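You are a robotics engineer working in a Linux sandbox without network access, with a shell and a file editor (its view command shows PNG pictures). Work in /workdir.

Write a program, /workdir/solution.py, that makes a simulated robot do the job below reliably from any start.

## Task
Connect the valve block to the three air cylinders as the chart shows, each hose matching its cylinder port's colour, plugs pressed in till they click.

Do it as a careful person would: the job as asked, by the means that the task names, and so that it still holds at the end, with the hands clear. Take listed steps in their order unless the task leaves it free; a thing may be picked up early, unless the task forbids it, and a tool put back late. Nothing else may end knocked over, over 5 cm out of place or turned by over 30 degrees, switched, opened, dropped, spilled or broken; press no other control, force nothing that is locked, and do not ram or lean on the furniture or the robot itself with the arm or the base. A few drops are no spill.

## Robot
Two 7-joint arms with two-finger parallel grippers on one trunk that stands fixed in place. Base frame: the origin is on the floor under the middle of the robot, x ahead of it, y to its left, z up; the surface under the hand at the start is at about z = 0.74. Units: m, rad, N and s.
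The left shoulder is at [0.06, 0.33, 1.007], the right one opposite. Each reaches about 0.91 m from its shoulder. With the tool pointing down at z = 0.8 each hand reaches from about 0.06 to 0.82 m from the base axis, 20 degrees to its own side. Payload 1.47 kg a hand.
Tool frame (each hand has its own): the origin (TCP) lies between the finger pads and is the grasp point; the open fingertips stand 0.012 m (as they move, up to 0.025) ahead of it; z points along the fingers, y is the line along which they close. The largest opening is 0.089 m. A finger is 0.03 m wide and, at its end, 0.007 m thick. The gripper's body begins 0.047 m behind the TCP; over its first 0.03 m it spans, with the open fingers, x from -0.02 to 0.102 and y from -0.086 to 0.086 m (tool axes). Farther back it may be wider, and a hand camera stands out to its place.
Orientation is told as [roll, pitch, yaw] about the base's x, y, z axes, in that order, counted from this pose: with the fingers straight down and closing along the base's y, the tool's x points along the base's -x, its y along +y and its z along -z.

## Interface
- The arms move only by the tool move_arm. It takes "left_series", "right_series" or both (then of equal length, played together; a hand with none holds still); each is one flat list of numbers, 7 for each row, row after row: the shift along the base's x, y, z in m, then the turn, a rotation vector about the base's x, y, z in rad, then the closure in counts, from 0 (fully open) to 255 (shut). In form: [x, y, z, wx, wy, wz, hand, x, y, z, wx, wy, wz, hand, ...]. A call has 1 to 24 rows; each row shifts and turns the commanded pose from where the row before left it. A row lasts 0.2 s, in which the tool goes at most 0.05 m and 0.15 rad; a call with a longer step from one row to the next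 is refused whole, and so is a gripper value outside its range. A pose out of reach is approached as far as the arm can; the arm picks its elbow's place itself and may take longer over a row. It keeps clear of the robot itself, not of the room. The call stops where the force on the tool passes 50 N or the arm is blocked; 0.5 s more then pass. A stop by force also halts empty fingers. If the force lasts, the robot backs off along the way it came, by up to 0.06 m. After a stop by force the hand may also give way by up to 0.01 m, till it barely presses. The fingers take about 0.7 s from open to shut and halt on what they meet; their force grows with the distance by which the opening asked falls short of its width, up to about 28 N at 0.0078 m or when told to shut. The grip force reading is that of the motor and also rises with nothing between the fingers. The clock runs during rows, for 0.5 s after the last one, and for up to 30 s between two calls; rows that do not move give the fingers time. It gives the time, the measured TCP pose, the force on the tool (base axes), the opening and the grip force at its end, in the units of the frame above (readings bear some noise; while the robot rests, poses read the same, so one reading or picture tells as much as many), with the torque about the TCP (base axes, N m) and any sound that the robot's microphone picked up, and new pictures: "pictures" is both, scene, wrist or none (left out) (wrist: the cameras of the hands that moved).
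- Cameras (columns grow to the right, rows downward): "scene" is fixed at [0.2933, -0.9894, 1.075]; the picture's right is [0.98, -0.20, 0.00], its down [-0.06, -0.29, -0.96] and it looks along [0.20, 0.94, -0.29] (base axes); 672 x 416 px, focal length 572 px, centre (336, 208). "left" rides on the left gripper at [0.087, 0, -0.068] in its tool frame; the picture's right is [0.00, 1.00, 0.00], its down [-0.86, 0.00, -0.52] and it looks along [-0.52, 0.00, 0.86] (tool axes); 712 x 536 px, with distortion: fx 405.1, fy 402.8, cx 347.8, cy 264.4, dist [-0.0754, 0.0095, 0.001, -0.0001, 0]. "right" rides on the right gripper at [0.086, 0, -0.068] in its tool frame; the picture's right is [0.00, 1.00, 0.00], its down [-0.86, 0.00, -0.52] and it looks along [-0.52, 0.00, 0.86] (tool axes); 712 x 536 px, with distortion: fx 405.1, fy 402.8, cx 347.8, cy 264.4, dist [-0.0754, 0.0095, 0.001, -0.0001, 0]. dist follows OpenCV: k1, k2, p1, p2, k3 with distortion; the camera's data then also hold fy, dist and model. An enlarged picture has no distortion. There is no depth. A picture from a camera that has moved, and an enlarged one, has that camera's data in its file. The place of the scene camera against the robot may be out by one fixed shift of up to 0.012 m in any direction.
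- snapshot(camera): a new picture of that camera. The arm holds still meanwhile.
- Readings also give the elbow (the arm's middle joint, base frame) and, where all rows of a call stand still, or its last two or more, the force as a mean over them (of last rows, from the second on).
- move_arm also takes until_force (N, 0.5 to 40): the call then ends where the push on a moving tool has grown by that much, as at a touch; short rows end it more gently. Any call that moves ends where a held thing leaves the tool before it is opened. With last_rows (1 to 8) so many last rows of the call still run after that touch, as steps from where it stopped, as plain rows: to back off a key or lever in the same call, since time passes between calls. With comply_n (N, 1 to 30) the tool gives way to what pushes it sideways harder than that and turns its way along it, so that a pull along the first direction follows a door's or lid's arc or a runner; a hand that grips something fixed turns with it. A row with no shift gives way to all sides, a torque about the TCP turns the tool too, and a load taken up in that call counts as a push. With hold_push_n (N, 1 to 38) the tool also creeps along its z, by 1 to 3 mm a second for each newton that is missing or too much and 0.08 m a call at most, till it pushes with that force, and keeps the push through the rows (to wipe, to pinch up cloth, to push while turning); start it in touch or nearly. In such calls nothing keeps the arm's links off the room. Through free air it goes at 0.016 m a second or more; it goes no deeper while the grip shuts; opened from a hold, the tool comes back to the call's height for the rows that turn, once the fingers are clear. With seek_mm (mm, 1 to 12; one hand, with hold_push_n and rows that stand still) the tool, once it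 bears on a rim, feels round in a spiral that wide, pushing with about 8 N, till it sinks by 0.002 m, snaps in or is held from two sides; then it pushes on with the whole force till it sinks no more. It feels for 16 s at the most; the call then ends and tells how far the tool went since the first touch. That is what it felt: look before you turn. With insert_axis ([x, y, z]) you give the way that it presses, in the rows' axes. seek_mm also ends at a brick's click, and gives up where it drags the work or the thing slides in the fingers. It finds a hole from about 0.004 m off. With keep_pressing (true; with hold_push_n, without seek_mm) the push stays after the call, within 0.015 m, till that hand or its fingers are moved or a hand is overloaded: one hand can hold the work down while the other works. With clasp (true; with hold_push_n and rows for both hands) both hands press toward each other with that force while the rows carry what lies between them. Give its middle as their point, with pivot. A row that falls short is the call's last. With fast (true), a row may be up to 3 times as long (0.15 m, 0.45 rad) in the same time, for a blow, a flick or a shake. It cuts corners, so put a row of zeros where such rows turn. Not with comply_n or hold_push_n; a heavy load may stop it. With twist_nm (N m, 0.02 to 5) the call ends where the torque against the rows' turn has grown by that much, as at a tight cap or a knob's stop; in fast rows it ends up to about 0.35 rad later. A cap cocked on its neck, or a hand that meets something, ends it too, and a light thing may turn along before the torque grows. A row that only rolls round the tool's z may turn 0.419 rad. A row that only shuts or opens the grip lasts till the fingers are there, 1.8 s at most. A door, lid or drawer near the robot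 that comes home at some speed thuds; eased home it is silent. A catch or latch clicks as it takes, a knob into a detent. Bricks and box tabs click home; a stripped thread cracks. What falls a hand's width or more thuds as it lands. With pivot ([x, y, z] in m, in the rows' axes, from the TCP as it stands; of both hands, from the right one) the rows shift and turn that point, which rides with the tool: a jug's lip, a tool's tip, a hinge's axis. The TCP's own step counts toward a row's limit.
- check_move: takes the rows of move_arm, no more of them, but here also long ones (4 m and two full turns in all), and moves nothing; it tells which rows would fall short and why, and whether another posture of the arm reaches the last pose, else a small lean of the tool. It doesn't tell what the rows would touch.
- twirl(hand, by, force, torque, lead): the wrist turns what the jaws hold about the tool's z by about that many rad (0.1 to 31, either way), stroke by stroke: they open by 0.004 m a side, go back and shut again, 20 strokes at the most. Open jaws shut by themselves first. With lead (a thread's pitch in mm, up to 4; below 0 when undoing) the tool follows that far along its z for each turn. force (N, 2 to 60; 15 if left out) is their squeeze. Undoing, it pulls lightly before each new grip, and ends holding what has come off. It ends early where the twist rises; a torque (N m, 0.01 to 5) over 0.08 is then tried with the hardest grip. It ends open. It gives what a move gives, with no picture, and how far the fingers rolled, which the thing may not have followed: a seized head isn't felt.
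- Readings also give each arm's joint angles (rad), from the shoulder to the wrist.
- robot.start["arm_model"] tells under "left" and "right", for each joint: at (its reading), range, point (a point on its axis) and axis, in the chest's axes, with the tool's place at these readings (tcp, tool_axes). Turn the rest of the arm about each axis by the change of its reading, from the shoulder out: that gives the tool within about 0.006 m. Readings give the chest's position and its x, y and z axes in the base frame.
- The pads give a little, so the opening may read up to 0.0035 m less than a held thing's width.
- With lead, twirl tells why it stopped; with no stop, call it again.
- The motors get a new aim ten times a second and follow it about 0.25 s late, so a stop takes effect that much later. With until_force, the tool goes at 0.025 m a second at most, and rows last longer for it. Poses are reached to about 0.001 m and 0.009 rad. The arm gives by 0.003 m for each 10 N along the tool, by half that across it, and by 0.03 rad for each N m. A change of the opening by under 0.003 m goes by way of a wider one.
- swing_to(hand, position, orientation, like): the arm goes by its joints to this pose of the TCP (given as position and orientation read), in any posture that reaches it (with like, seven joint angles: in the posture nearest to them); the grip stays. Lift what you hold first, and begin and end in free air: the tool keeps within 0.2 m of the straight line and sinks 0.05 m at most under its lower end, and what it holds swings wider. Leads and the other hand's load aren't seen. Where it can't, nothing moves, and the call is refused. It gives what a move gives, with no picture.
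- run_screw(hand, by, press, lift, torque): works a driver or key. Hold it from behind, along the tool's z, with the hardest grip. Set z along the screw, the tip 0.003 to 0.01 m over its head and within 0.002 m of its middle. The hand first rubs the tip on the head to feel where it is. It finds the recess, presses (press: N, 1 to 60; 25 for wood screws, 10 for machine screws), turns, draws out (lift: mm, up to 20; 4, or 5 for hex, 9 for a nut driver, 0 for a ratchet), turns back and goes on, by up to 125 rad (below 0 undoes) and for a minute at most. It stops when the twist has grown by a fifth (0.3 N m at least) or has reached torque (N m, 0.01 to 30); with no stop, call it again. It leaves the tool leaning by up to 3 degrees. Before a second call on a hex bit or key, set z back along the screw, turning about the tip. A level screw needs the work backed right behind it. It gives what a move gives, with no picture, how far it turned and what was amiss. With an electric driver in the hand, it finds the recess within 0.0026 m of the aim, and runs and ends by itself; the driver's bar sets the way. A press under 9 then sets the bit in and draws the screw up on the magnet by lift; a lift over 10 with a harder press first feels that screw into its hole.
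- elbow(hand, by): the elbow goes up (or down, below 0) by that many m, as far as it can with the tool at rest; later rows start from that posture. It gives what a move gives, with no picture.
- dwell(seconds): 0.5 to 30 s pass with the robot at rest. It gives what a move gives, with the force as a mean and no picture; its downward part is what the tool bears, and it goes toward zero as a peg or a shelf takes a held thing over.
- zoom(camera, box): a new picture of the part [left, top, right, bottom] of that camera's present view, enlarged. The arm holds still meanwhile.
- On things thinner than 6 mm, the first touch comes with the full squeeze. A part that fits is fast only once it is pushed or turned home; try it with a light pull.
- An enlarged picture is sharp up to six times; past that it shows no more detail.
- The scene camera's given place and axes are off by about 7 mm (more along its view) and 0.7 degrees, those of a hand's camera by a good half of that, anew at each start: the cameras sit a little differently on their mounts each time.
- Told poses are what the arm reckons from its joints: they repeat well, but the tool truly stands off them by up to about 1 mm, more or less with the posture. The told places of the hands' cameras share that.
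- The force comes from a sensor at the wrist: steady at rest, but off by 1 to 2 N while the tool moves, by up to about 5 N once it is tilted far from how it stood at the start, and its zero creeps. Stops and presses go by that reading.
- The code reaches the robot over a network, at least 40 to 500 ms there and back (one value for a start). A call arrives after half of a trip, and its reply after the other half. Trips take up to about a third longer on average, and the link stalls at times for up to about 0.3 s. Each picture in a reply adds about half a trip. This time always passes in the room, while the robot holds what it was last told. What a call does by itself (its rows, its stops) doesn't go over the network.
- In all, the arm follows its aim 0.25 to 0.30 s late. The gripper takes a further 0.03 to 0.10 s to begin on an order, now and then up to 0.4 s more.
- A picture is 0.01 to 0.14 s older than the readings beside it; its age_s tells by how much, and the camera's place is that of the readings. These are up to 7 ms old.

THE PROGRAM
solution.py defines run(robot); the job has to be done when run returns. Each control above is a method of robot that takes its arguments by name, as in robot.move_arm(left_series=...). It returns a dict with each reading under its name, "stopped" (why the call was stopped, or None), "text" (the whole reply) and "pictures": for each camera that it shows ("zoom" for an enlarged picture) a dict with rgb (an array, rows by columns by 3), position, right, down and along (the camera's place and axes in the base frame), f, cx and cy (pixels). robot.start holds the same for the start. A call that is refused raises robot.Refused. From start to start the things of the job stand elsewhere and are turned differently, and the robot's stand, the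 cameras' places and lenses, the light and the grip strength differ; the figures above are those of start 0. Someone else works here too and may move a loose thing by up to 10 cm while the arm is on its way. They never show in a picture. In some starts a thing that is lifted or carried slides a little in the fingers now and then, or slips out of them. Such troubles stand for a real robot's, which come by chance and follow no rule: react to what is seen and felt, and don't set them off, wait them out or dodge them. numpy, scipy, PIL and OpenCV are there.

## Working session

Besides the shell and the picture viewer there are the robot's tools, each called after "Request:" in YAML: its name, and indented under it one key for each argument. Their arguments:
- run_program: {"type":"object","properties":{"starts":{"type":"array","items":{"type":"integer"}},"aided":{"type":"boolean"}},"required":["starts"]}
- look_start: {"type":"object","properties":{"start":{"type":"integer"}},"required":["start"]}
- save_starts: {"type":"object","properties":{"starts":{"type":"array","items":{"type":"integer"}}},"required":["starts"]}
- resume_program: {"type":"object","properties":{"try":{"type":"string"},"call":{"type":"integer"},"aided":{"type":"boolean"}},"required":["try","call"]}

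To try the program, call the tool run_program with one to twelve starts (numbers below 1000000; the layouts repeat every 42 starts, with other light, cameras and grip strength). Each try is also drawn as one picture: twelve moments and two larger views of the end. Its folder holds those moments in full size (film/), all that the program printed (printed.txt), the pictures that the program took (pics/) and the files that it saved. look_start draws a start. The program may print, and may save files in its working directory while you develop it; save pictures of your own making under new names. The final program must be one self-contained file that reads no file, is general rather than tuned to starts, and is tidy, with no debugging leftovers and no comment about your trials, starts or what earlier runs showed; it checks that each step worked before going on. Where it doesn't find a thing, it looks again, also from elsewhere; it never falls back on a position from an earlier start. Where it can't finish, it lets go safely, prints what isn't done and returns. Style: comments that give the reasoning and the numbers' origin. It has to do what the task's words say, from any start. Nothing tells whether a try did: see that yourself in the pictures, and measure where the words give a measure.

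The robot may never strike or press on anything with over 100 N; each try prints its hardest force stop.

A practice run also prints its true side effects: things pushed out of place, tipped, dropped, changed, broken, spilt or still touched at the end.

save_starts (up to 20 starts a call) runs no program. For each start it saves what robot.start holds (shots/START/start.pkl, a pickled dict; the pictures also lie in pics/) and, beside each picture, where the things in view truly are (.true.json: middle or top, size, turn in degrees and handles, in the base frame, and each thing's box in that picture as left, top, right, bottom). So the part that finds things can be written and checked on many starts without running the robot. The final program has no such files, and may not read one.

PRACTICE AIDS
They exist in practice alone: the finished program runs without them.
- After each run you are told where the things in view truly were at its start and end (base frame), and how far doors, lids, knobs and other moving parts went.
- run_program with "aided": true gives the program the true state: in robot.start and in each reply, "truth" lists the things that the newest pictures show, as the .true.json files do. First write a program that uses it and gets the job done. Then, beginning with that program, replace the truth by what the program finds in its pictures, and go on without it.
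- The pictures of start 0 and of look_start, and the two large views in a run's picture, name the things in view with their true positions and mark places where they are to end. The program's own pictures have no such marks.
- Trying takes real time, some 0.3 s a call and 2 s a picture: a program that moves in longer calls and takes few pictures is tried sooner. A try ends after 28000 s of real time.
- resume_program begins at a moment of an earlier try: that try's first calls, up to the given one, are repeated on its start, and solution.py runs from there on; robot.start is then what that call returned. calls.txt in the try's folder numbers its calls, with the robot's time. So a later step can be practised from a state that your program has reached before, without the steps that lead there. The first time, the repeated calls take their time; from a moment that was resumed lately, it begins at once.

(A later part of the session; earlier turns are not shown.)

```bash
cd /workdir/dev; cat p/d_arm.py p/e_survey.py
```

```text
# ---------------------------------------------------------------- moving the arms

class Link:
    """The robot's controls, with the latest readings kept at hand."""

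    def __init__(self, robot):
        self.robot, self.readings = robot, dict(robot.start)

    def call(self, control, **arguments):
        try:
            reply = getattr(self.robot, control)(**arguments)
        except self.robot.Refused as refusal:
            raise Refusal(f"{control} was refused: {refusal}") from None
        self.readings.update(reply)
        return reply


class Arm:
    """One arm. Long moves go by its joints, in a posture that is worked out and checked here,
    because long rows let the elbow drift down toward the table; short moves go by rows."""

    # The weights keep the elbow up (joint 3) and the wrist unflipped (joints 5 and 7).
    POSTURE = np.array([0, 0, 1.0, 0, 0.25, 0, 0.1])
    LINK_RADII = np.array([0.075] * 4 + [0.06] * 3 + [0.05] * 2)
    CORNERS = np.array([corner for box in hand_boxes(0.03) for corner in itertools.product(*box.T)])

    def __init__(self, link, room, name):
        self.link, self.room, self.name = link, room, name
        self.side = 1 if name == "left" else -1
        start = link.robot.start
        model, chest = start["arm_model"][name], np.array(start["chest position"])
        self.at = np.array(model["at"])
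        self.low, self.high = np.array(model["range"]).T
        self.points, self.axes = np.array(model["point"]) + chest, unit(model["axis"])
        self.tool = np.array(model["tcp"]) + chest, np.array(model["tool_axes"]).T
        self.closure = 0
        self.camera, self.other = Camera(), None
        self.chance = np.random.default_rng(0)

    def reading(self, name):
        return np.array(self.link.readings[f"{self.name}_{name}"], float)

    def pose(self):
        angles = Rotation.from_euler("xyz", self.reading("orientation"))
        told = self.reading("position"), angles.as_matrix() @ DOWN
        return corrected(told, self.screws(self.joints()), self.camera.error[6:])

    def screws(self, joints):
        """For each joint, how the last link turns and shifts per radian."""
        _, points, axes = self.forward(joints)
        return np.hstack([axes, np.cross(points, axes)])

    def joints(self):
        return self.reading("joint angles")

    def force(self):
        return self.reading("contact_force")

    def width(self):
        return float(self.reading("gripper_width"))

    def forward(self, joints):
        """The tool's pose and each joint's point and axis at these angles."""
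        spin, shift, points, axes = np.eye(3), np.zeros(3), [], []
        for point, axis, angle in zip(self.points, self.axes, joints - self.at):
            points.append(spin @ point + shift)
            axes.append(spin @ axis)
            step = turn(axes[-1] * angle)
            spin, shift = step @ spin, step @ (shift - points[-1]) + points[-1]
        return (spin @ self.tool[0] + shift, spin @ self.tool[1]), np.array(points), np.array(axes)

    def solve(self, pose, seed=None):
        """Joint angles for the pose by damped least squares, or None if it is out of reach."""
        wrist = pose[0] - 0.25 * pose[1][:, 2] - self.points[0]
        if norm(wrist) > 0.74:
            return None
        if seed is None:
            heading = np.arctan2(wrist[1], wrist[0]) * self.axes[0, 2]
            seed = np.array([heading, 0.3, 0, 1.9, 0, 0.5, 0])
        joints = seed
        for count in range(50):
            (position, axes), points, joint_axes = self.forward(joints)
            error = np.concatenate([pose[0] - position,
                                    0.3 * cv2.Rodrigues(pose[1] @ axes.T)[0].ravel()])
            jacobian = np.vstack([np.cross(joint_axes, position - points).T, 0.3 * joint_axes.T])
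            damping = max(1e-3 * 0.6 ** count, 1e-6)
            step = np.linalg.solve(jacobian.T @ jacobian + damping * np.diag(self.POSTURE + 0.5),
                                   jacobian.T @ error - damping * self.POSTURE * joints)
            size = np.abs(step).max()
            joints = np.clip(joints + step * min(1, 0.4 / max(size, 1e-9)),
                             self.low + 0.12, self.high - 0.12)
            if count > 10 and size < 5e-3:
                break
        return joints if norm(error) < 1e-3 else None

    def shapes(self, path):
        """For many postures at once: the tool's positions and axes, and the middles of spheres
        (LINK_RADII) that hold the arm from its elbow to the flange."""
        path = np.reshape(path, (-1, 7))
        spin, shift, points = np.eye(3)[None], np.zeros((1, 3)), []
        for point, axis, angles in zip(self.points, self.axes, (path - self.at).T):
            points.append(spin @ point + shift)
            spin = spin @ Rotation.from_rotvec(np.outer(angles, axis)).as_matrix()
            shift = points[-1] - spin @ point
        position, axes = spin @ self.tool[0] + shift, spin @ self.tool[1]
        back = [position - behind * axes[..., 2] for behind in (0.24, 0.19)]
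        return position, axes, np.stack([*np.linspace(points[3], points[4], 7), *back], 1)

    def link_gaps(self, middles):
        """The room left between the links and the fixed things, for each posture."""
        return (self.room.gaps(middles).reshape(len(middles), -1) - self.LINK_RADII).min(1)

    def gaps(self, position, axes, middles):
        """The room left between this arm and the fixed things or the other arm."""
        hand = position[:, None] + self.CORNERS @ axes.transpose(0, 2, 1)
        fixed = np.minimum(self.room.gaps(hand).reshape(len(hand), -1).min(1),
                           self.link_gaps(middles))
        posts = norm(hand_spheres(position, axes)[:, :, None] - self.room.posts).min(2, initial=9)
        fixed = np.minimum(fixed, (posts - HAND_RADII).min(1) - BARREL_R)
        other = self.other.shapes(self.other.joints())
        theirs = np.concatenate([other[2], hand_spheres(*other[:2])], 1)[0]
        mine = np.concatenate([middles, hand_spheres(position, axes)], 1)
        radii = np.append(self.LINK_RADII, HAND_RADII)
        apart = norm(mine[:, :, None] - theirs) - radii[:, None] - radii
        return np.minimum(fixed, apart.min((1, 2)) - 0.02)

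    def path_cost(self, path, wish):
        """What speaks against swinging through these postures; 100 or more forbids it."""
        legs = [np.linspace(a, b, 2 + int(np.abs(b - a).max() / 0.05)) for a, b in zip(path, path[1:])]
        position, axes, middles = self.shapes(np.concatenate(legs))
        gaps = self.gaps(position, axes, middles)
        # No nearer to anything than at the two ends, and in between 0.03 m off if possible.
        least = min(0.012, gaps[0] - 0.003, gaps[-1] - 0.003)
        lengths = np.append(0, norm(np.diff(position, axis=0)) + 0.002)
        cost = 100 * (gaps.min() < least) + lengths @ (1 + 200 * np.maximum(0.03 - gaps, 0))
        cost += 0.05 * sum(np.abs(b - a).max() + 1 for a, b in zip(path, path[1:]))
        cost += lengths @ self.room.brushing(position, axes, middles, wary=wish is None)
        # A swing may stray 0.2 m from the straight line and sink 0.05 m under its lower end.
        for leg in np.split(position, np.cumsum([len(leg) for leg in legs[:-1]], dtype=int)):
            astray = norm(leg[:, None] - np.linspace(leg[0], leg[-1], 20)).min(1).max()
            cost += 100 * (astray > 0.18 or leg[:, 2].min() < leg[[0, -1], 2].min() - 0.04)
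        return cost + (lengths @ wish(position, axes) if wish else 0)

    def route(self, pose, joints, wish, straight):
        """The stops (pose, joints) on the way that costs least: straight, or by one or two more."""
        start = self.joints()
        paths = [(self.path_cost([start, joints], wish) if straight else 100, [(pose, joints)])]
        direct = norm(pose[0] - self.pose()[0]) + 0.05 * np.abs(joints - start).max()
        for count in range(120):
            if min(cost for cost, _ in paths) < (1.3 * direct + 0.15 + 0.003 * count if count < 60 else 100):
                break
            stops = []
            shift = self.chance.normal(0, 0.05, 3) + 0.05 * Z
            for share in ([0.5], [0.15, 0.85], [0.3, 0.7])[count % 3]:
                seed = start + share * (joints - start)
                position, axes = self.forward(seed)[0]
                position = position + shift + self.chance.normal(0, 0.03, 3)
                stops.append(((position, axes), self.solve((position, axes), seed)))
            if all(stop[1] is not None for stop in stops):
                stops.append((pose, joints))
                paths.append((self.path_cost([start] + [q for _, q in stops], wish), stops))
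        cost, stops = min(paths, key=lambda path: path[0])
        if cost >= 100:
            raise Refusal(f"the {self.name} arm has no free way there")
        return stops

    def travel(self, pose, joints=None, wish=None):
        """Swing to the pose; where the robot refuses a way, try others."""
        joints = self.solve(pose) if joints is None else joints
        if joints is None:
            raise Trouble(f"the {self.name} arm does not reach there")
        for attempt in range(4):
            stops = self.route(pose, joints, wish, straight=attempt == 0)
            try:
                for stop in stops:
                    self.swing(*stop)
                return
            except Refusal:
                continue
        raise Refusal(f"the robot found no way there for the {self.name} arm")

    def swing(self, pose, joints):
        position, axes = corrected(pose, self.screws(joints), -self.camera.error[6:])
        angles = Rotation.from_matrix(axes @ DOWN).as_euler("xyz")
        reply = self.link.call("swing_to", hand=self.name, position=position.tolist(),
                               orientation=angles.tolist(), like=joints.tolist())
        if reply["stopped"] or norm(self.pose()[0] - pose[0]) > 0.01:
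            raise Trouble(f"the {self.name} arm was stopped on its way")

    def rows(self, rows, **options):
        series = [float(v) for row in rows for v in (*row, self.closure)]
        return self.link.call("move_arm", **{f"{self.name}_series": series}, **options)

    def slide(self, position, axes=None, step=0.02, **options):
        """A short straight move by rows."""
        here, now = self.pose()
        change = np.concatenate([position - here, turn_between(now, now if axes is None else axes)])
        count = int(np.clip(np.ceil(max(norm(change[:3]) / step, norm(change[3:]) / 0.1)), 1, 24))
        return self.rows([change / count] * count, **options)

    def grip(self, width):
        """Open to that width (0.089 m over 255 counts, less steep near shut) or, with 0, shut."""
        self.closure = int(np.clip(round(255 - width / 0.00034), 0, 255))
        self.rows([np.zeros(6)])

    def holds(self):
        """Whether the shut fingers have something between them; a hose reads 0.003 m or more."""
        return self.closure == 255 and self.width() > 0.0015

    def park(self):
        """Up and to the side, out of the other arm's way."""
        pose = np.array([0.30, 0.36 * self.side, 1.10]), leaning(0, 0)
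        if norm(self.pose()[0] - pose[0]) > 0.02:
            self.travel(pose)

    def viewpoints(self, points, count, distances, lowest=45, known=0.0, blockers=NO_SPHERES):
        """Poses with their joint angles from which the camera places the points best.

        A view fixes a point across its line of sight, the better the nearer it is. Among drawn
        poses, at these distances and at least that many degrees above the points, the one is
        taken each time that shrinks the points' ellipsoids of doubt most."""
        poses, news = [], []
        hand = [(self.other.pose(), self.other.width())]
        for _ in range(500 if len(points) > 12 else 1200):
            target = points[self.chance.integers(len(points), size=4)].mean(0)
            rise = np.degrees(np.arcsin(self.chance.uniform(np.sin(np.radians(lowest)), 1)))
            away = about(Z, self.chance.uniform(-180, 180)) @ about(Y, -rise) @ X
            eye = target + self.chance.uniform(*distances) * away
            pose = Camera.pose(eye, target, self.chance.uniform(-100, 100))
            if self.room.gaps(pose[0]) < 0.05 or norm(pose[0] - self.points[0]) > 0.95:
                continue
            rays, far = unit(points - eye), norm(points - eye)
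            seen = Camera.shows(pose, points) & (self.room.reach(eye, rays, hand) > far - 0.005)
            offsets = blockers[:, :3] - eye
            along = np.clip(rays @ offsets.T, 0, far[:, None])
            seen &= (np.sum(offsets ** 2, 1) - 2 * along * (rays @ offsets.T) + along ** 2
                     > blockers[:, 3] ** 2).all(1)
            poses.append(pose)
            news.append((np.eye(3) - rays[:, None] * rays[:, :, None])
                        * (seen / far ** 2)[:, None, None])
        news, chosen, solved = np.array(news), [], {}
        known = known + np.eye(3) * 0.1 / np.mean(distances) ** 2 + 0 * news[0]
        for _ in range(count):
            gains = (np.linalg.slogdet(known + news)[1] - np.linalg.slogdet(known)[1]).mean(1)
            here, options = chosen[-1][1] if chosen else self.joints(), []
            for index in np.argsort(-gains)[:(gains > 0).sum()]:
                if index not in solved:
                    solved[index] = self.free_posture(poses[index])
                if solved[index] is not None:
                    effort = np.abs(solved[index] - here).max() + self.POSTURE @ solved[index] ** 2
                    options.append((np.log(gains[index]) - 0.07 * effort, index))
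                if len(options) == 10:
                    break
            if not options:
                break
            index = max(options)[1]
            chosen.append((poses[index], solved[index]))
            known, news[index] = known + news[index], 0
        return chosen

    def free_posture(self, pose, brushing=False):
        """Joint angles for the pose if they leave 0.03 m of room all round, else None."""
        joints = self.solve(pose)
        if joints is None:
            return None
        shapes = self.shapes(joints)
        free = self.gaps(*shapes)[0] > 0.03 and (brushing or not self.room.brushing(*shapes, True)[0])
        return joints if free else None

    def tour(self, viewpoints, point=None, radius=None):
        """Pictures from the viewpoints, the nearest first; enlarged round a point, if given."""
        views, viewpoints = [], list(viewpoints)
        while viewpoints:
            viewpoints.sort(key=lambda stop: -np.abs(stop[1] - self.joints()).max())
            try:
                self.travel(*viewpoints.pop())
            except Trouble:
                continue                    # the other viewpoints may do
            views.append(self.close_up(point, radius) if radius else self.picture())
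        return views

    def view(self, picture):
        hands = [(arm.pose(), arm.width()) for arm in (self, self.other)]
        view = View(picture, self.camera, self.pose()[1], self.screws(self.joints()), hands)
        return view.shade(self.room)

    def picture(self):
        return self.view(self.link.call("snapshot", camera=self.name)["pictures"][self.name])

    def close_up(self, point, radius):
        """An enlarged picture of what lies within that radius of the point."""
        lens = self.link.robot.start["pictures"][self.name]
        right, down, depth = Camera.slopes(self.pose(), point)
        half = np.clip(lens["f"] * radius / depth, 45, 260) * np.array([4 / 3, 1])
        middle = np.array([lens["cx"], lens["cy"]]) + lens["f"] * np.array([right, down])
        middle = np.clip(middle, half, lens["rgb"].shape[1::-1] - half)
        box = [int(v) for v in (*(middle - half), *(middle + half))]
        return self.view(self.link.call("zoom", camera=self.name, box=box)["pictures"]["zoom"])


# ---------------------------------------------------------------- the fixture and the chart

def ring_score(view, colour, corner, cell, size):
    """A top view of how much a coloured ring is centred on each cell of the ports' plane."""
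    top = view.flat(view.maps[colour], corner, cell * Y, cell * X, size)
    radius = norm(np.indices((21, 21)).T - 10) * cell
    ring = (radius > HOLE_R + 0.002) & (radius < RING_R - 0.001)
    around = (radius > RING_R + 0.002) & (radius < RING_R + 0.006)
    return cv2.filter2D(top, -1, ring / ring.sum() - around / around.sum())


def find_fixture(view):
    """The fixture's (x, y, yaw) from the pattern of its six rings."""
    corner, cell, size = np.array([0.2, -0.5, PORT_Z]), 0.002, (500, 400)
    scores = {colour: ring_score(view, colour, corner, cell, size) for colour in COLOURS}
    best = (0.0, None)
    for yaw in np.radians(np.arange(-30, 31, 2)):
        total = 0
        for (colour, _), (x, y) in PORTS.items():
            if colour in scores:
                row, column, _ = turn(yaw * Z) @ (x, y, 0) / cell
                total += cv2.warpAffine(scores[colour], np.float32([[1, 0, -column], [0, 1, -row]]),
                                        size) / 6
        row, column = np.unravel_index(total.argmax(), total.shape)
        if total.max() > best[0]:
            best = (total.max(), np.array([corner[0] + row * cell, corner[1] + column * cell, yaw]))
    if best[0] < 0.7:                       # at least five of the rings have to be there
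        raise Trouble("the cylinders are not in view")
    return best[1]


def port_pixel(view, kind, port):
    """Where the picture shows a port's ring or hole; NaN if it is not plainly seen."""
    cell, radius, unseen = 0.0004, HOLE_R if kind == "valve" else RING_R, np.full(2, np.nan)
    for slack in (0.009, 0.004, 0.003):
        half = int((radius + slack) / cell)
        grid = (np.indices((2 * half + 1,) * 2).transpose(1, 2, 0) - half) * cell
        points = port + np.concatenate([grid, 0 * grid[..., :1]], -1)
        light, distance = view.sample(view.light, points, np.nan), norm(grid)
        if np.isnan(light).any():
            return unseen
        if kind == "valve":
            share = np.clip((1 - light / np.percentile(light, 70) - 0.2) / 0.35, 0, 1)
        else:
            share = np.clip((view.sample(view.maps[kind], points) - 0.35) / 0.5, 0, 1)
            share[distance < (RING_R - slack - 0.001)] = 1
        share *= distance < radius + slack
        if share.sum() < 20:
            return unseen
        port = port + np.append(np.tensordot(share, grid, 2) / share.sum(), 0)
    # A hose across the port, or a finger before it, spoils the round outline.
    wrong = np.abs(share - (distance < radius))[np.abs(distance - radius) > 0.0012]
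    whole = wrong.sum() * cell ** 2 < 0.04 * np.pi * radius ** 2
    return view.project(port)[0] if whole else unseen


def calibrate(views, place):
    """Fit the fixture's place, the cameras' mounts and the joints' zeros to the ports seen."""
    cameras = list(dict.fromkeys(view.camera for view in views))
    # The task puts a camera off by about 4 mm and 0.4 degrees and the tool by about 1 mm,
    # which is what 1.5 mrad in each joint makes.
    expected = [0.004] * 3 + [0.007] * 3 + [0.0015] * 7

    def settle(values):
        for camera, error in zip(cameras, values[3:].reshape(len(cameras), -1)):
            camera.error = error.copy()
        for view in views:
            view.aim()
        axes = turn(values[2] * Z)
        return np.array([np.append(values[:2], PORT_Z) + axes @ (*xy, RAISED[kind])
                         for (kind, _), xy in PORTS.items()])

    def misses(values):
        """In units of the 0.3 pixels to which a port is read."""
        ports = settle(values)
        errors = (np.array([view.project(ports)[0] for view in views])[seen] - pixels[seen]) / 0.3
        return np.append(errors, values[3:].reshape(len(cameras), -1) / expected)

    values = np.concatenate([place] + [camera.error for camera in cameras])
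    for _ in range(3):
        ports = settle(values)
        pixels = np.array([[port_pixel(view, key[0], port) for key, port in zip(PORTS, ports)]
                           for view in views])
        seen = np.isfinite(pixels[..., 0])
        for camera in cameras:
            if sum(row.sum() >= 3 for row, view in zip(seen, views) if view.camera is camera) < 5:
                raise Trouble("too few ports were seen")
        values = least_squares(misses, values, loss="soft_l1", f_scale=2, x_scale=0.001).x
    if np.median(np.abs(misses(values))) > 2:
        raise Trouble("the ports do not fit the fixture's measures")
    return values[:3]


class Chart:
    """The chart: a board that leans on the table, with a dot for each port and a line for
    each hose. Places on it are in m from its lower left corner."""

    WIDTH, HEIGHT, LEAN = 0.42, 0.30, 28.5
    DOTS = {("valve", k): (0.040 + 0.0359 * k, 0.0654) for k in range(6)}
    DOTS.update({(colour, k): (0.0475 + 0.082 * k, height)
                 for colour, height in (("blue", 0.148), ("red", 0.220)) for k in range(3)})

    def __init__(self, view):
        """Find the board by its dots: the two outer red ones propose a pose, all twelve vote."""
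        self.view = view
        dots = {colour: self.round_blobs(colour) for colour in COLOURS}
        dots["valve"] = np.concatenate([dots["red"], dots["blue"]])
        if min(len(found) for found in dots.values()) < 3:
            raise Trouble("the chart is not in view")

        def misses(pose):
            self.stand(pose)
            offsets = [view.project(self.point(*xy))[0] - dots[kind]
                       for (kind, _), xy in self.DOTS.items()]
            return np.concatenate([offset[norm(offset).argmin()] for offset in offsets])

        self.stand([0, 0, 0, self.LEAN])
        first, last = self.point(*self.DOTS["red", 0]), self.point(*self.DOTS["red", 2])
        proposals = []
        for left, right in itertools.permutations(view.at_height(dots["red"], first[2]), 2):
            if abs(norm(right - left) - norm(last - first)) < 0.02:
                yaw = np.degrees(np.arctan2(right[0] - left[0], left[1] - right[1]))
                proposals.append([*(left - about(Z, yaw) @ first)[:2], yaw, self.LEAN])
        if not proposals:
            raise Trouble("the chart is not in view")
        pose = min(proposals, key=lambda pose: np.minimum(np.abs(misses(pose)), 10).sum())
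        pose = least_squares(misses, pose, loss="cauchy", f_scale=2, x_scale=[1e-3, 1e-3, 1, 1]).x
        if (norm(misses(pose).reshape(-1, 2)) < 4).sum() < 9:
            raise Trouble("the chart's dots were not made out")
        self.hoses = self.lines()

    def round_blobs(self, colour):
        mask = (self.view.maps[colour] > 0.5).astype(np.uint8)
        thick = cv2.distanceTransform(mask, cv2.DIST_L2, 5) > 3.2      # lines are thinner
        _, _, stats, middles = cv2.connectedComponentsWithStats(thick.astype(np.uint8))
        return middles[stats[:, 2:4].max(1) < 18]

    def stand(self, pose):
        x, y, yaw, lean = pose
        self.corner = np.array([x, y, TABLE + 0.003])
        self.axes = about(Z, yaw) @ about(Y, lean) @ np.array([-Y, Z, -X]).T

    def point(self, along, up):
        return self.corner + self.axes @ (along, up, 0)

    def lines(self):
        """The hoses as (colour, valve port, cylinder), all counted as they are drawn."""
        hoses, valves = [], set(range(6))
        for colour in COLOURS:
            drawn = np.zeros((6, 3))
            for valve, cylinder in np.ndindex(6, 3):
                line = np.linspace(self.point(*self.DOTS["valve", valve]),
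                                   self.point(*self.DOTS[colour, cylinder]), 60)
                ink = [self.view.sample(self.view.maps[colour], line + shift * self.axes[:, 0])
                       for shift in (-0.0015, 0, 0.0015)]
                drawn[valve, cylinder] = (np.max(ink, 0) > 0.4).mean()
            choice = max(itertools.permutations(valves, 3), key=lambda c: drawn[c, range(3)].sum())
            if drawn[choice, range(3)].min() < 0.6:     # other lines cross it here and there
                raise Trouble("the chart's lines were not made out")
            hoses += [(colour, valve, cylinder) for cylinder, valve in enumerate(choice)]
            valves -= set(choice)
        return hoses

    def cylinder_order(self, views, room):
        """For each cylinder on the chart, the real one that bears the same name."""
        cell = 0.0004
        along, up, _ = self.axes.T * cell
        drawn = [word(self.view, self.point(self.DOTS["red", k][0] - 0.040, 0.264), along, -up,
                      (200, 58)) for k in range(3)]
        real = [[word(view, room.place(0.144, PORTS["red", k][1] + 0.021, PORT_Z),
                      -cell * room.axes[:, 1], -cell * room.axes[:, 0], (105, 60)) for view in views]
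                for k in range(3)]
        alike = (np.array(real) @ np.array(drawn).T).max(1).T
        order = max(itertools.permutations(range(3)), key=lambda o: alike[range(3), o].sum())
        # Only a plain match overrules the order in which they are drawn.
        return order if alike[range(3), order].sum() > np.trace(alike) + 0.5 else (0, 1, 2)


def word(view, corner, column_step, row_step, size):
    """The dark lettering in a field, cut out and scaled to a unit vector for comparing."""
    light = view.flat(view.light, corner, column_step, row_step, size)
    ink = np.clip(1 - light / max(np.percentile(light, 80), 1), 0, 1)
    rows, columns = np.nonzero(ink > 0.4)
    if len(rows) < 50:
        return np.zeros(32 * 8)
    ink = ink[rows.min():rows.max() + 1, columns.min():columns.max() + 1]
    ink = cv2.resize(ink, (32, 8), interpolation=cv2.INTER_AREA).ravel()
    return unit(ink - ink.mean())
```

```bash
cd /workdir/dev; cat p/f_plugs.py p/g_plan.py
```

```text
# ---------------------------------------------------------------- plugs

class Plug:
    """A plug by its pin's tip and the way in which the pin points."""

    LENGTH = PIN_L + BARREL_L + SLEEVE_L
    MIDDLE = PIN_L + BARREL_L / 2

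    def __init__(self, colour, tip, way, port=None):
        self.colour, self.tip, self.way = colour, np.array(tip, float), unit(way)
        self.port, self.misfit = port, 0.0

    def at(self, behind):
        """The point or points on its axis that far behind the tip."""
        return self.tip - np.multiply.outer(behind, self.way)

    def middle(self):
        return self.at(self.MIDDLE)

    def spheres(self):
        behind = np.array([.003, .009, .018, .025, .032, .038, .046])
        return np.column_stack([self.at(behind), [PIN_R] * 2 + [BARREL_R] * 4 + [.004]])

    def carried(self, pose):
        """This plug, given in the tool frame, in the base frame."""
        return Plug(self.colour, pose[0] + pose[1] @ self.tip, pose[1] @ self.way)

    def seen_from(self, pose):
        """This plug in the frame of the tool at that pose."""
        return Plug(self.colour, (self.tip - pose[0]) @ pose[1], self.way @ pose[1])


# Points on a plug's outline as (behind the tip, sideways, toward the bulge of the end's ellipse),
# in mm. The rims are taken 40 degrees round, where neither the pin nor the sleeve covers them.
PIN_OUTLINE = np.array([(0.3, 0, -3.2), (3, 3.5, 0), (3, -3.5, 0), (9, 3.5, 0), (9, -3.5, 0)]) / 1000
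BARREL_OUTLINE = np.array([(behind, sign * sideways, bulge) for sign in (1, -1)
                           for behind, sideways, bulge in ((14.3, 5.2, -4.4), (20, 7, 0), (36, 7, 0),
                                                           (41.7, 5.2, 4.4))]) / 1000


def plug_misfit(views, colour, tips, ways):
    """For many trial plugs, how badly each view's colours follow their outlines.

    One row for each view: about 0.5 for a true plug, NaN where the view shows too little."""
    misfits = []
    for view in views:
        sight = tips - Plug.MIDDLE * ways - view.position
        cos = np.sum(ways * unit(sight), 1)[:, None]        # above 0 when seen from behind
        sideways = unit(np.cross(ways, sight))
        frame = np.stack([-ways, sideways, np.sign(cos) * np.cross(sideways, ways)], 1)
        pin = view.inside("brass", tips[:, None] + PIN_OUTLINE @ frame)
        pin[(PIN_L - PIN_OUTLINE[:, 0]) * np.sqrt(1 - cos ** 2) < 0.007 * cos] = np.nan
        barrel = view.inside(colour, tips[:, None] + BARREL_OUTLINE @ frame)
        core = np.minimum(view.inside(colour, tips - Plug.MIDDLE * ways) - 0.005, 0)
        core[np.abs(cos[:, 0]) > 0.8] = np.nan              # pin or sleeve stand before it
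        # An edge is read to 0.6 pixels and the plug's sizes are good to 0.35 mm.
        noise = np.hypot(0.6 * norm(sight) / view.f, 0.00035)[:, None]
        off = np.clip(np.column_stack([pin, barrel, core]) / noise, -12, 12)
        # Colour beyond the outline counts little, since a neighbour may be the reason.
        cost = np.minimum(np.log1p(off ** 2), np.where(off > 0, 2, 9))
        known = np.isfinite(off)
        cost = np.where(known, cost, 0.8).mean(1)
        misfits.append(np.where(known.sum(1) >= 4, cost, np.nan))
    return np.array(misfits)


def mean_misfit(misfits, unseen):
    """The mean over the views; one more, imagined view keeps what few views show from winning."""
    return (np.nansum(misfits, 0) + unseen) / (np.isfinite(misfits).sum(0) + 1)


def fit_plug(views, guess, penalty, spread=0.002, swing=0.1, rounds=14):
    """The plug near the guess that suits the views best, by drawing ever closer trials."""
    chance = np.random.default_rng(0)
    trials = np.append(guess.middle(), guess.way) + chance.normal(0, [spread] * 3 + [swing] * 3,
                                                                  (500, 6))
    for count in range(rounds):
        trials[:, 3:] = ways = unit(trials[:, 3:])
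        tips = trials[:, :3] + Plug.MIDDLE * ways
        misfit = mean_misfit(plug_misfit(views, guess.colour, tips, ways), 2.0)
        best = np.argsort(misfit + penalty(tips, ways))[:25]
        plug = Plug(guess.colour, tips[best[0]], ways[best[0]], guess.port)
        plug.misfit = misfit[best[0]]
        # Differences among the best trials give steps that suit the shape of the valley.
        elite = trials[best]
        first, second, third = chance.integers(25, size=(3, 175))
        steps = 0.7 * (elite[second] - elite[third])
        steps += chance.normal(0, [0.0005] * 3 + [0.02] * 3, (175, 6)) * 0.85 ** count
        trials = np.vstack([elite, elite[first // 3] + steps])
    return plug


def sinking(room):
    """A penalty for trial plugs that stand inside the fixed things."""
    def penalty(tips, ways):
        return sum(100 * np.maximum(radius - room.gaps(tips - behind * ways), 0)
                   for behind, radius in ((.002, PIN_R), (.018, BARREL_R), (.040, BARREL_R)))
    return penalty


def levelled(plug):
    """The plug exactly level on the table if it is within the reading's error of that."""
    heights = plug.at(np.array([PIN_L, PIN_L + BARREL_L]))[:, 2] - TABLE - BARREL_R
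    if np.abs(heights).max() < 0.002:
        middle, plug.way = plug.middle(), unit(plug.way * (1, 1, 0))
        plug.tip = np.append(middle[:2], TABLE + BARREL_R) + Plug.MIDDLE * plug.way
    return plug


def standing(room, colour, key, rise=0.0):
    """A plug in that port, so far short of home."""
    return Plug(colour, room.ports[key] + (rise - PIN_L) * Z, -Z, key)


def rise_in_port(views, room, colour, key):
    """How far short of home the views put the plug in that port, and how badly that fits."""
    rises = np.arange(-0.001, 0.012, 0.0005)
    tips = standing(room, colour, key).tip + np.outer(rises, Z)
    misfit = mean_misfit(plug_misfit(views, colour, tips, 0 * tips - Z), 2.0)
    return rises[misfit.argmin()], misfit.min()


def pin_seen(view, plug):
    """Whether the view shows brass where the plug's pin is, and whether it ought to."""
    brass = view.inside("brass", plug.at(np.array([.002, .006, .010])))
    from_behind = plug.way @ unit(plug.tip - view.position) > 0.85
    return (brass > 0).any(), np.isfinite(brass[1]) and not from_behind


def find_plugs(views, room, colour, seated):
    """The loose plugs of that colour: thick patches on which the views agree, with a brass pin."""
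    spots = [np.zeros((0, 3))]
    for view in views:
        mask = (view.maps[colour] > 0.5).astype(np.uint8)
        thickness = cv2.distanceTransform(mask, cv2.DIST_L2, 5)
        peaks = np.argwhere((thickness >= cv2.dilate(thickness, np.ones((5, 5)))) & (thickness > 3.2))
        peaks = peaks[np.unique(peaks // 5, axis=0, return_index=True)[1], ::-1]
        points = view.at_height(peaks[:, None], np.arange(TABLE - 0.02, TABLE + 0.26, 0.002))
        spots.append(points.reshape(-1, 3))
    spots = np.concatenate(spots)
    lack = np.clip(6.5 - 1000 * np.array([view.inside(colour, spots) for view in views]), 0, 5)
    score = mean_misfit(lack, 3.5)
    spots = spots[np.argsort(score)[:(score < 2.8).sum()]]
    spots = spots[room.gaps(spots) > 0.003]
    for plug in seated:
        spots = spots[norm(spots - plug.middle()) > 0.016]
    plugs = []
    for _ in range(30):
        if not len(spots):
            break
        plug = fit_plug(views, Plug(colour, spots[0] + Plug.MIDDLE * Z, Z), sinking(room), 0.002, 50, 7)
        if plug.misfit < 2.5:
            plug = fit_plug(views, plug, sinking(room))
        taken = norm(spots - spots[0]) < 0.007
        shown, due = np.sum([pin_seen(view, plug) for view in views], 0)
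        # A plug that stands on its pin between the cylinders shows that pin to hardly any view.
        if plug.misfit < (1.7 if shown >= 2 else 1.3 if shown >= due // 2 else 0):
            plugs.append(plug)
            taken |= norm(spots[:, None] - plug.spheres()[2:6, :3]).min(1) < 0.008
        spots = spots[~taken]
    distinct = []
    for plug in sorted(plugs, key=lambda plug: plug.misfit):
        if all(norm(plug.at(.007) - other.at(.007)) > .005
               and norm(plug.middle() - other.middle()) > .010 for other in distinct):
            distinct.append(levelled(plug))
    return distinct


# ---------------------------------------------------------------- hoses

STEP = 0.006                    # a hose is followed in steps of this length
STIFFNESS = 5.0                 # the cost of one step's bend, per square radian
BENDS = np.array([(0, 0)] + [(size * np.cos(angle), size * np.sin(angle))
                             for size, count in ((0.1, 6), (0.22, 8), (0.42, 8))
                             for angle in np.arange(count) * 2 * np.pi / count])


class Trail:
    """The likeliest courses of the hose that leaves a plug, found by a beam search in space:
    each step costs for its bend and for the views that do not show the colour there."""

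    HALF = int(HOSE_L / STEP / 2)
    REST = HOSE_L - 2 * HALF * STEP

    def __init__(self, views, room, plug):
        points, ways, costs = plug.at(np.array([Plug.LENGTH])), -plug.way[None], np.zeros(1)
        self.layers = [(points, ways, costs, np.zeros(1, int))]
        for _ in range(2 * self.HALF):
            first = unit(np.cross(ways, (0.13, 0.07, 1)))
            frame = np.stack([first, np.cross(ways, first)], 1)
            ways = unit(ways[:, None] + BENDS @ frame)
            points = (points[:, None] + STEP * ways).reshape(-1, 3)
            costs = (costs[:, None] + STIFFNESS * norm(BENDS) ** 2).ravel()
            ways = ways.reshape(-1, 3)
            # Of the courses that end alike only the cheapest goes on.
            keep = self.thinned(np.hstack([points / 0.0012, ways / 0.2]), costs, 1)
            lack = 1.8 - 1000 * np.array([view.inside(plug.colour, points[keep]) for view in views])
            costs[keep] += mean_misfit(np.log1p(np.clip(lack, 0, 4) ** 2), 1.0)
            costs[keep] += 300 * np.maximum(0.001 - room.gaps(points[keep]), 0)
            # A limit for each neighbourhood leaves room for the other branch at a crossing.
            keep = keep[self.thinned(points[keep] / 0.008, costs[keep], 30)[:300]]
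            points, ways, costs = points[keep], ways[keep], costs[keep]
            self.layers.append((points, ways, costs, keep // len(BENDS)))

    @staticmethod
    def thinned(places, costs, limit):
        """The indices of the cheapest few in each unit cell, the cheapest first."""
        cells = np.floor(places).astype(np.int64) @ 1009 ** np.arange(places.shape[1])
        order = np.lexsort((costs, cells))
        rank = np.arange(len(order)) - np.searchsorted(cells[order], cells[order])
        order = order[rank < limit]
        return order[np.argsort(costs[order])]

    def course(self, step, index):
        points = []
        for layer in self.layers[step::-1]:
            points.append(layer[0][index])
            index = layer[3][index]
        return np.array(points[::-1])

    def alone(self):
        """Cost and course of the best whole hose, wherever it ends."""
        return self.layers[-1][2][0], self.course(len(self.layers) - 1, 0)

    def joined(self, other):
        """Cost and course of the best hose that meets the other trail half way."""
        (points, ways, costs, _), theirs = self.layers[self.HALF], other.layers[self.HALF]
        gap, way = theirs[0] - points[:, None], unit(ways[:, None] - theirs[1])
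        along = np.sum(gap * way, -1)
        total = (costs[:, None] + theirs[2] + ((along - self.REST) / 0.007) ** 2
                 + (norm(gap - along[..., None] * way) / 0.002) ** 2
                 + STIFFNESS * norm(ways[:, None] + theirs[1]) ** 2 / (1 + np.abs(along) / STEP))
        mine, its = np.unravel_index(total.argmin(), total.shape)
        return total.min(), np.concatenate([self.course(self.HALF, mine),
                                            other.course(self.HALF, its)[::-1]])


class Hose:
    """A hose: its one or two plugs found, its course from the first, and by what margin of cost
    this pairing of the plugs beats every other."""

    def __init__(self, plugs, course, margin):
        self.plugs, self.course, self.margin = plugs, course, margin
        self.colour = plugs[0].colour
        self.ports = [plug.port for plug in plugs if plug.port]

    def course_from(self, plug):
        """Its course from that plug's end; with None, from the end whose plug was not found."""
        return self.course if plug is self.plugs[0] else self.course[::-1]

    def spheres(self):
        points = np.concatenate([self.course, (self.course[1:] + self.course[:-1]) / 2])
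        return np.column_stack([points, np.full(len(points), HOSE_R)])

    def lies_under(self, other):
        """Whether the other hose is mostly the upper one where the two cross."""
        mine, its = (np.concatenate([hose.spheres()] + [plug.spheres() for plug in hose.plugs])
                     for hose in (self, other))
        above = its[:, 2] - mine[:, 2:3]
        crossing = (norm(its[:, :2] - mine[:, None, :2]) < 0.003) & (np.abs(above) < 0.02)
        return other is not self and above[crossing].sum() > 0


def pairings(items):
    """Every way of splitting the items into pairs and singles."""
    if not items:
        yield []
        return
    for partner in [None] + items[1:]:
        for others in pairings([item for item in items[1:] if item != partner]):
            yield [(items[0], partner)] + others


def borne_out(views, colour, course):
    """The course as far as the views show a hose on it."""
    inside = np.array([view.inside(colour, course) for view in views])
    shown = (inside > -0.0005).sum(0) >= np.maximum(0.6 * np.isfinite(inside).sum(0), 2)
    lost = np.convolve(~shown, np.ones(6), "valid") >= 5
    return course[:max(lost.argmax(), 6)] if lost.any() else course


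def find_hoses(views, room, plugs, expected):
    """Join the plugs into hoses; expected(first, second) tells what else speaks for a pair."""
    trails, parts = [Trail(views, room, plug) for plug in plugs], {}
    for first, trail in enumerate(trails):
        cost, course = trail.alone()
        # A plug that is not seen is rare.
        parts[first, None] = cost / 2 + 12, borne_out(views, plugs[first].colour, course)
        for second in range(first + 1, len(plugs)):
            cost, course = trail.joined(trails[second])
            parts[first, second] = cost - expected(plugs[first], plugs[second]), course
    totals = sorted(((sum(parts[pair][0] for pair in pairing), pairing)
                     for pairing in pairings(list(range(len(plugs))))), key=lambda total: total[0])
    least, best = totals[0]
    return [Hose([plugs[k] for k in pair if k is not None], parts[pair][1],
                 min((total - least for total, pairing in totals if pair not in pairing), default=99))
            for pair in best]


# ---------------------------------------------------------------- choosing grips and approaches

OPENING = 0.026                 # 6 mm of play on each side of a barrel
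OUTLINE = hand_points(OPENING)
ANGLES = (56, 62, 68)           # between fingers and pin: with less the hand's body meets the hose,
#                                 with more it meets the fixture once the plug is upright
BEHIND = 0.0035                 # the pads keep off this much of the barrel, to let it go home
BITES = (0.009, 0.0072, 0.0056, 0.004)      # 0.0056 is the most that the table allows
HOVER = 0.02                    # height of the pin's tip over its port before the last descent
HOLDING, LATCH = 0.006, 0.009   # depths of the pin: the port holds it, it meets the latch
# Aims round a port, along and across the hand. The chamfer catches a pin from 1.3 mm off, and
# the camera that watches from the side is least sure across.
SEARCH = np.array([(0, 0, 0), (0, 2, 0), (0, -2, 0), (2, 0, 0), (-2, 0, 0), (0, 4, 0), (0, -4, 0)]) / 1000


def gripping(plug, angle, roll, behind, bite):
    """The tool's pose for a grip on the barrel.

    The tool leans back over the hose so that its z makes the angle with the pin, and is rolled
    round the plug. The pads' leading corner lies that far behind the barrel's face, and their
    lowest corner reaches by the bite past the barrel's axis."""
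    way = plug.way
    up = about(way, roll) @ unit(Z + 1e-3 * X - way * (way @ (Z + 1e-3 * X)))
    cos, sin = np.cos(np.radians(angle)), np.sin(np.radians(angle))
    x, z = -sin * way - cos * up, cos * way - sin * up
    corner = plug.at(PIN_L + behind) + (max(0.030 * cos, 0) - bite) * up
    return corner + 0.015 * x - 0.025 * z, np.array([x, np.cross(z, x), z]).T


def crowding(pose, width, spheres):
    """How deep (m) the hand stands in the spheres."""
    if not len(spheres):
        return 0.0
    return max(0.0, (spheres[:, 3] - hand_gaps(pose, width, spheres[:, :3]).min(1)).max())


def grips(arm, plug, angles, behind, bites, solid, soft):
    """The free grips on a plug as (cost, pose, joints 0.05 m above it), the best first.

    Solid spheres (plugs) may not be met; soft ones (hoses) may be brushed, but not pinched.
    The first angle is the one wished for; the bite is the first that keeps the pads clear."""
    solid, soft = (s[norm(s[:, :3] - plug.tip) < 0.3] for s in (solid, soft))
    both, found = np.concatenate([solid, soft]), []
    for angle, roll in itertools.product(angles, range(-180, 180, 15)):
        for bite in bites:
            pose = position, axes = gripping(plug, angle, roll, behind, bite)
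            if axes[2, 2] < -0.45 and arm.room.gaps(position + OUTLINE @ axes.T).min() > 0.001:
                break
        else:
            continue
        above = [(position + height * Z, axes) for height in (0, 0.012, 0.025, 0.05)]
        if any(crowding(p, OPENING, solid) > 0.001 for p in above):
            continue
        if any(arm.room.gaps(p + OUTLINE @ axes.T).min() < 0.001 for p, _ in above[1:]):
            continue
        # What lies between the pads' faces would be taken along.
        local = np.abs((both[:, :3] - position) @ axes - (0, 0, 0.004)) - (.015, OPENING / 2, .021)
        if (both[:, 3] - local.max(1)).max(initial=0) > 0.001:
            continue
        joints = arm.solve(pose)
        high = None if joints is None else arm.solve(above[-1], joints)
        if high is None or arm.link_gaps(arm.shapes([joints, high])[2]).min() < 0.005:
            continue
        cost = (abs(angle - angles[0]) / 20 + abs(axes[2, 1]) + 1.0 * (bite == bites[-1])
                + 60 * crowding(pose, OPENING, soft)
                + 200 * crowding(pose, OPENING, soft[norm(soft[:, :3] - position) < 0.04]))
        found.append((cost, pose, high))
    return sorted(found, key=lambda grip: grip[0])


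def in_hand(colour, angle):
    """A plug in the tool frame, as the usual grip at that angle holds it."""
    plug = Plug(colour, np.zeros(3), X)
    return plug.seen_from(gripping(plug, angle, 0, BEHIND, 0.0056))


def centred(held):
    """A held plug moved into the middle plane between the pads, as closing them does."""
    return Plug(held.colour, held.tip * (1, 0, 1), held.way * (1, 0, 1))


def upright(held, tip, azimuth):
    """The tool's pose that stands the held plug upright with its tip there."""
    axes = leaning(azimuth, np.degrees(np.arctan2(-held.way[0], held.way[2])))
    return tip - axes @ held.tip, axes


def entries(arm, held, key, solid, soft, azimuths=range(-90, 91, 10), depth=PIN_L):
    """The free ways into a port as (cost, azimuth, outer point, joints there), the best first.

    The hand comes in like a spear from the outer point, so that it parts standing hoses
    and can leave the same way."""
    port, found = arm.room.ports[key], []
    for azimuth in azimuths:
        back = -about(Z, azimuth) @ X
        outer = port + HOVER * Z + (0.05 if key[0] == "valve" else 0.11) * (back + 0.4 * Z)
        tips = [port - depth * Z, port + HOVER * Z, (port + HOVER * Z + outer) / 2, outer]
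        poses = [upright(held, tip, azimuth) for tip in tips]
        pins = np.linspace(tips[1], outer, 12)
        body = OUTLINE[OUTLINE[:, 2] < -0.02]
        gap = arm.room.gaps(poses[0][0] + body @ poses[0][1].T).min()
        if len(solid):
            gap = min(gap, (norm(pins[:, None] - solid[:, :3]) - solid[:, 3]).min() - BARREL_R,
                      *((hand_gaps(pose, OPENING, solid[:, :3]).min(1) - solid[:, 3]).min()
                        for pose in poses))
        low = arm.solve(poses[0]) if gap > 0.002 else None
        joints = None if low is None else arm.solve(poses[-1], low)
        if joints is None or np.abs(joints - low).max() > 0.9:
            continue
        if arm.link_gaps(arm.shapes([low, joints])[2]).min() < 0.005:
            continue
        brushed = sum((hand_gaps(pose, OPENING, soft[:, :3]).min(1) < 0.008).sum() for pose in poses)
        wanted = -arm.side * (10 if key[0] == "valve" else 40)
        cost = 150 * max(0.012 - gap, 0) + 0.02 * brushed + abs(azimuth - wanted) / 100
        cost += 0.3 * np.abs(joints - low).max() + 0.5 * abs(low[2])
        found.append((cost, azimuth, outer, joints))
    return sorted(found, key=lambda entry: entry[0])


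def level(held, goal):
    """The tool's pose that lays the held plug like the goal, fingers as steep as they can be."""
    def frame(way, down):
        side = unit(np.cross(way, down))
        return np.array([way, side, np.cross(way, side)]).T

    axes = frame(goal.way, -Z) @ frame(held.way, Z).T
    position = goal.tip - axes @ held.tip
    lowest = (position + OUTLINE @ axes.T)[:, 2].min()
    return position + max(TABLE + 0.002 - lowest, 0) * Z, axes


def resting_places(arm, colour, reach, anchor, others):
    """Places for a plug on the arm's side of the table where it can take it up again, the best
    first. The hose is held at that reach behind the plug's tip; the anchor is the port that
    holds its other end, if any; others are spheres to keep away from."""
    room, places = arm.room, []
    for _ in range(1000):
        tip = room.place(arm.chance.uniform(-0.08, 0.2), arm.side * arm.chance.uniform(0.17, 0.48),
                         TABLE + BARREL_R)
        if anchor is None:
            twist = arm.chance.uniform(-110, 110)
            way, cost = about(Z, twist) @ -X, abs(twist) / 80
        else:
            # A hose lies slack, and stays put, if its plug points away at about 0.27 m.
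            out, twist = (tip - anchor) * (1, 1, 0), arm.chance.uniform(-50, 50)
            way, cost = about(Z, twist) @ unit(out), ((norm(out) - 0.27) / 0.05) ** 2 + abs(twist) / 60
        plug = Plug(colour, tip, way)
        line = plug.at(np.array([0, 0.02, 0.04, 0.07, 0.11, max(reach, 0.11)])) + 0.02 * Z
        free = min(norm(line[:3, None] - others[:, :3]).min(initial=9), 0.06)
        clear = min(room.gaps(line + 0.01 * Z).min(), 0.035)
        # A released plug springs aside, so the wrist should have 0.1 m of its reach to spare.
        stretch = norm(plug.at(max(reach, 0.17)) + 0.21 * Z - arm.points[0]) - 0.62
        places.append((cost + 80 * (0.06 - free) + 200 * (0.035 - clear) + 40 * max(stretch, 0), plug))
    for _, plug in sorted(places, key=lambda place: place[0])[:250]:
        position, axes = gripping(plug, ANGLES[0], 0, BEHIND, 0.0056)
        if arm.free_posture((position + 0.04 * Z, axes), brushing=True) is not None:
            yield plug
```

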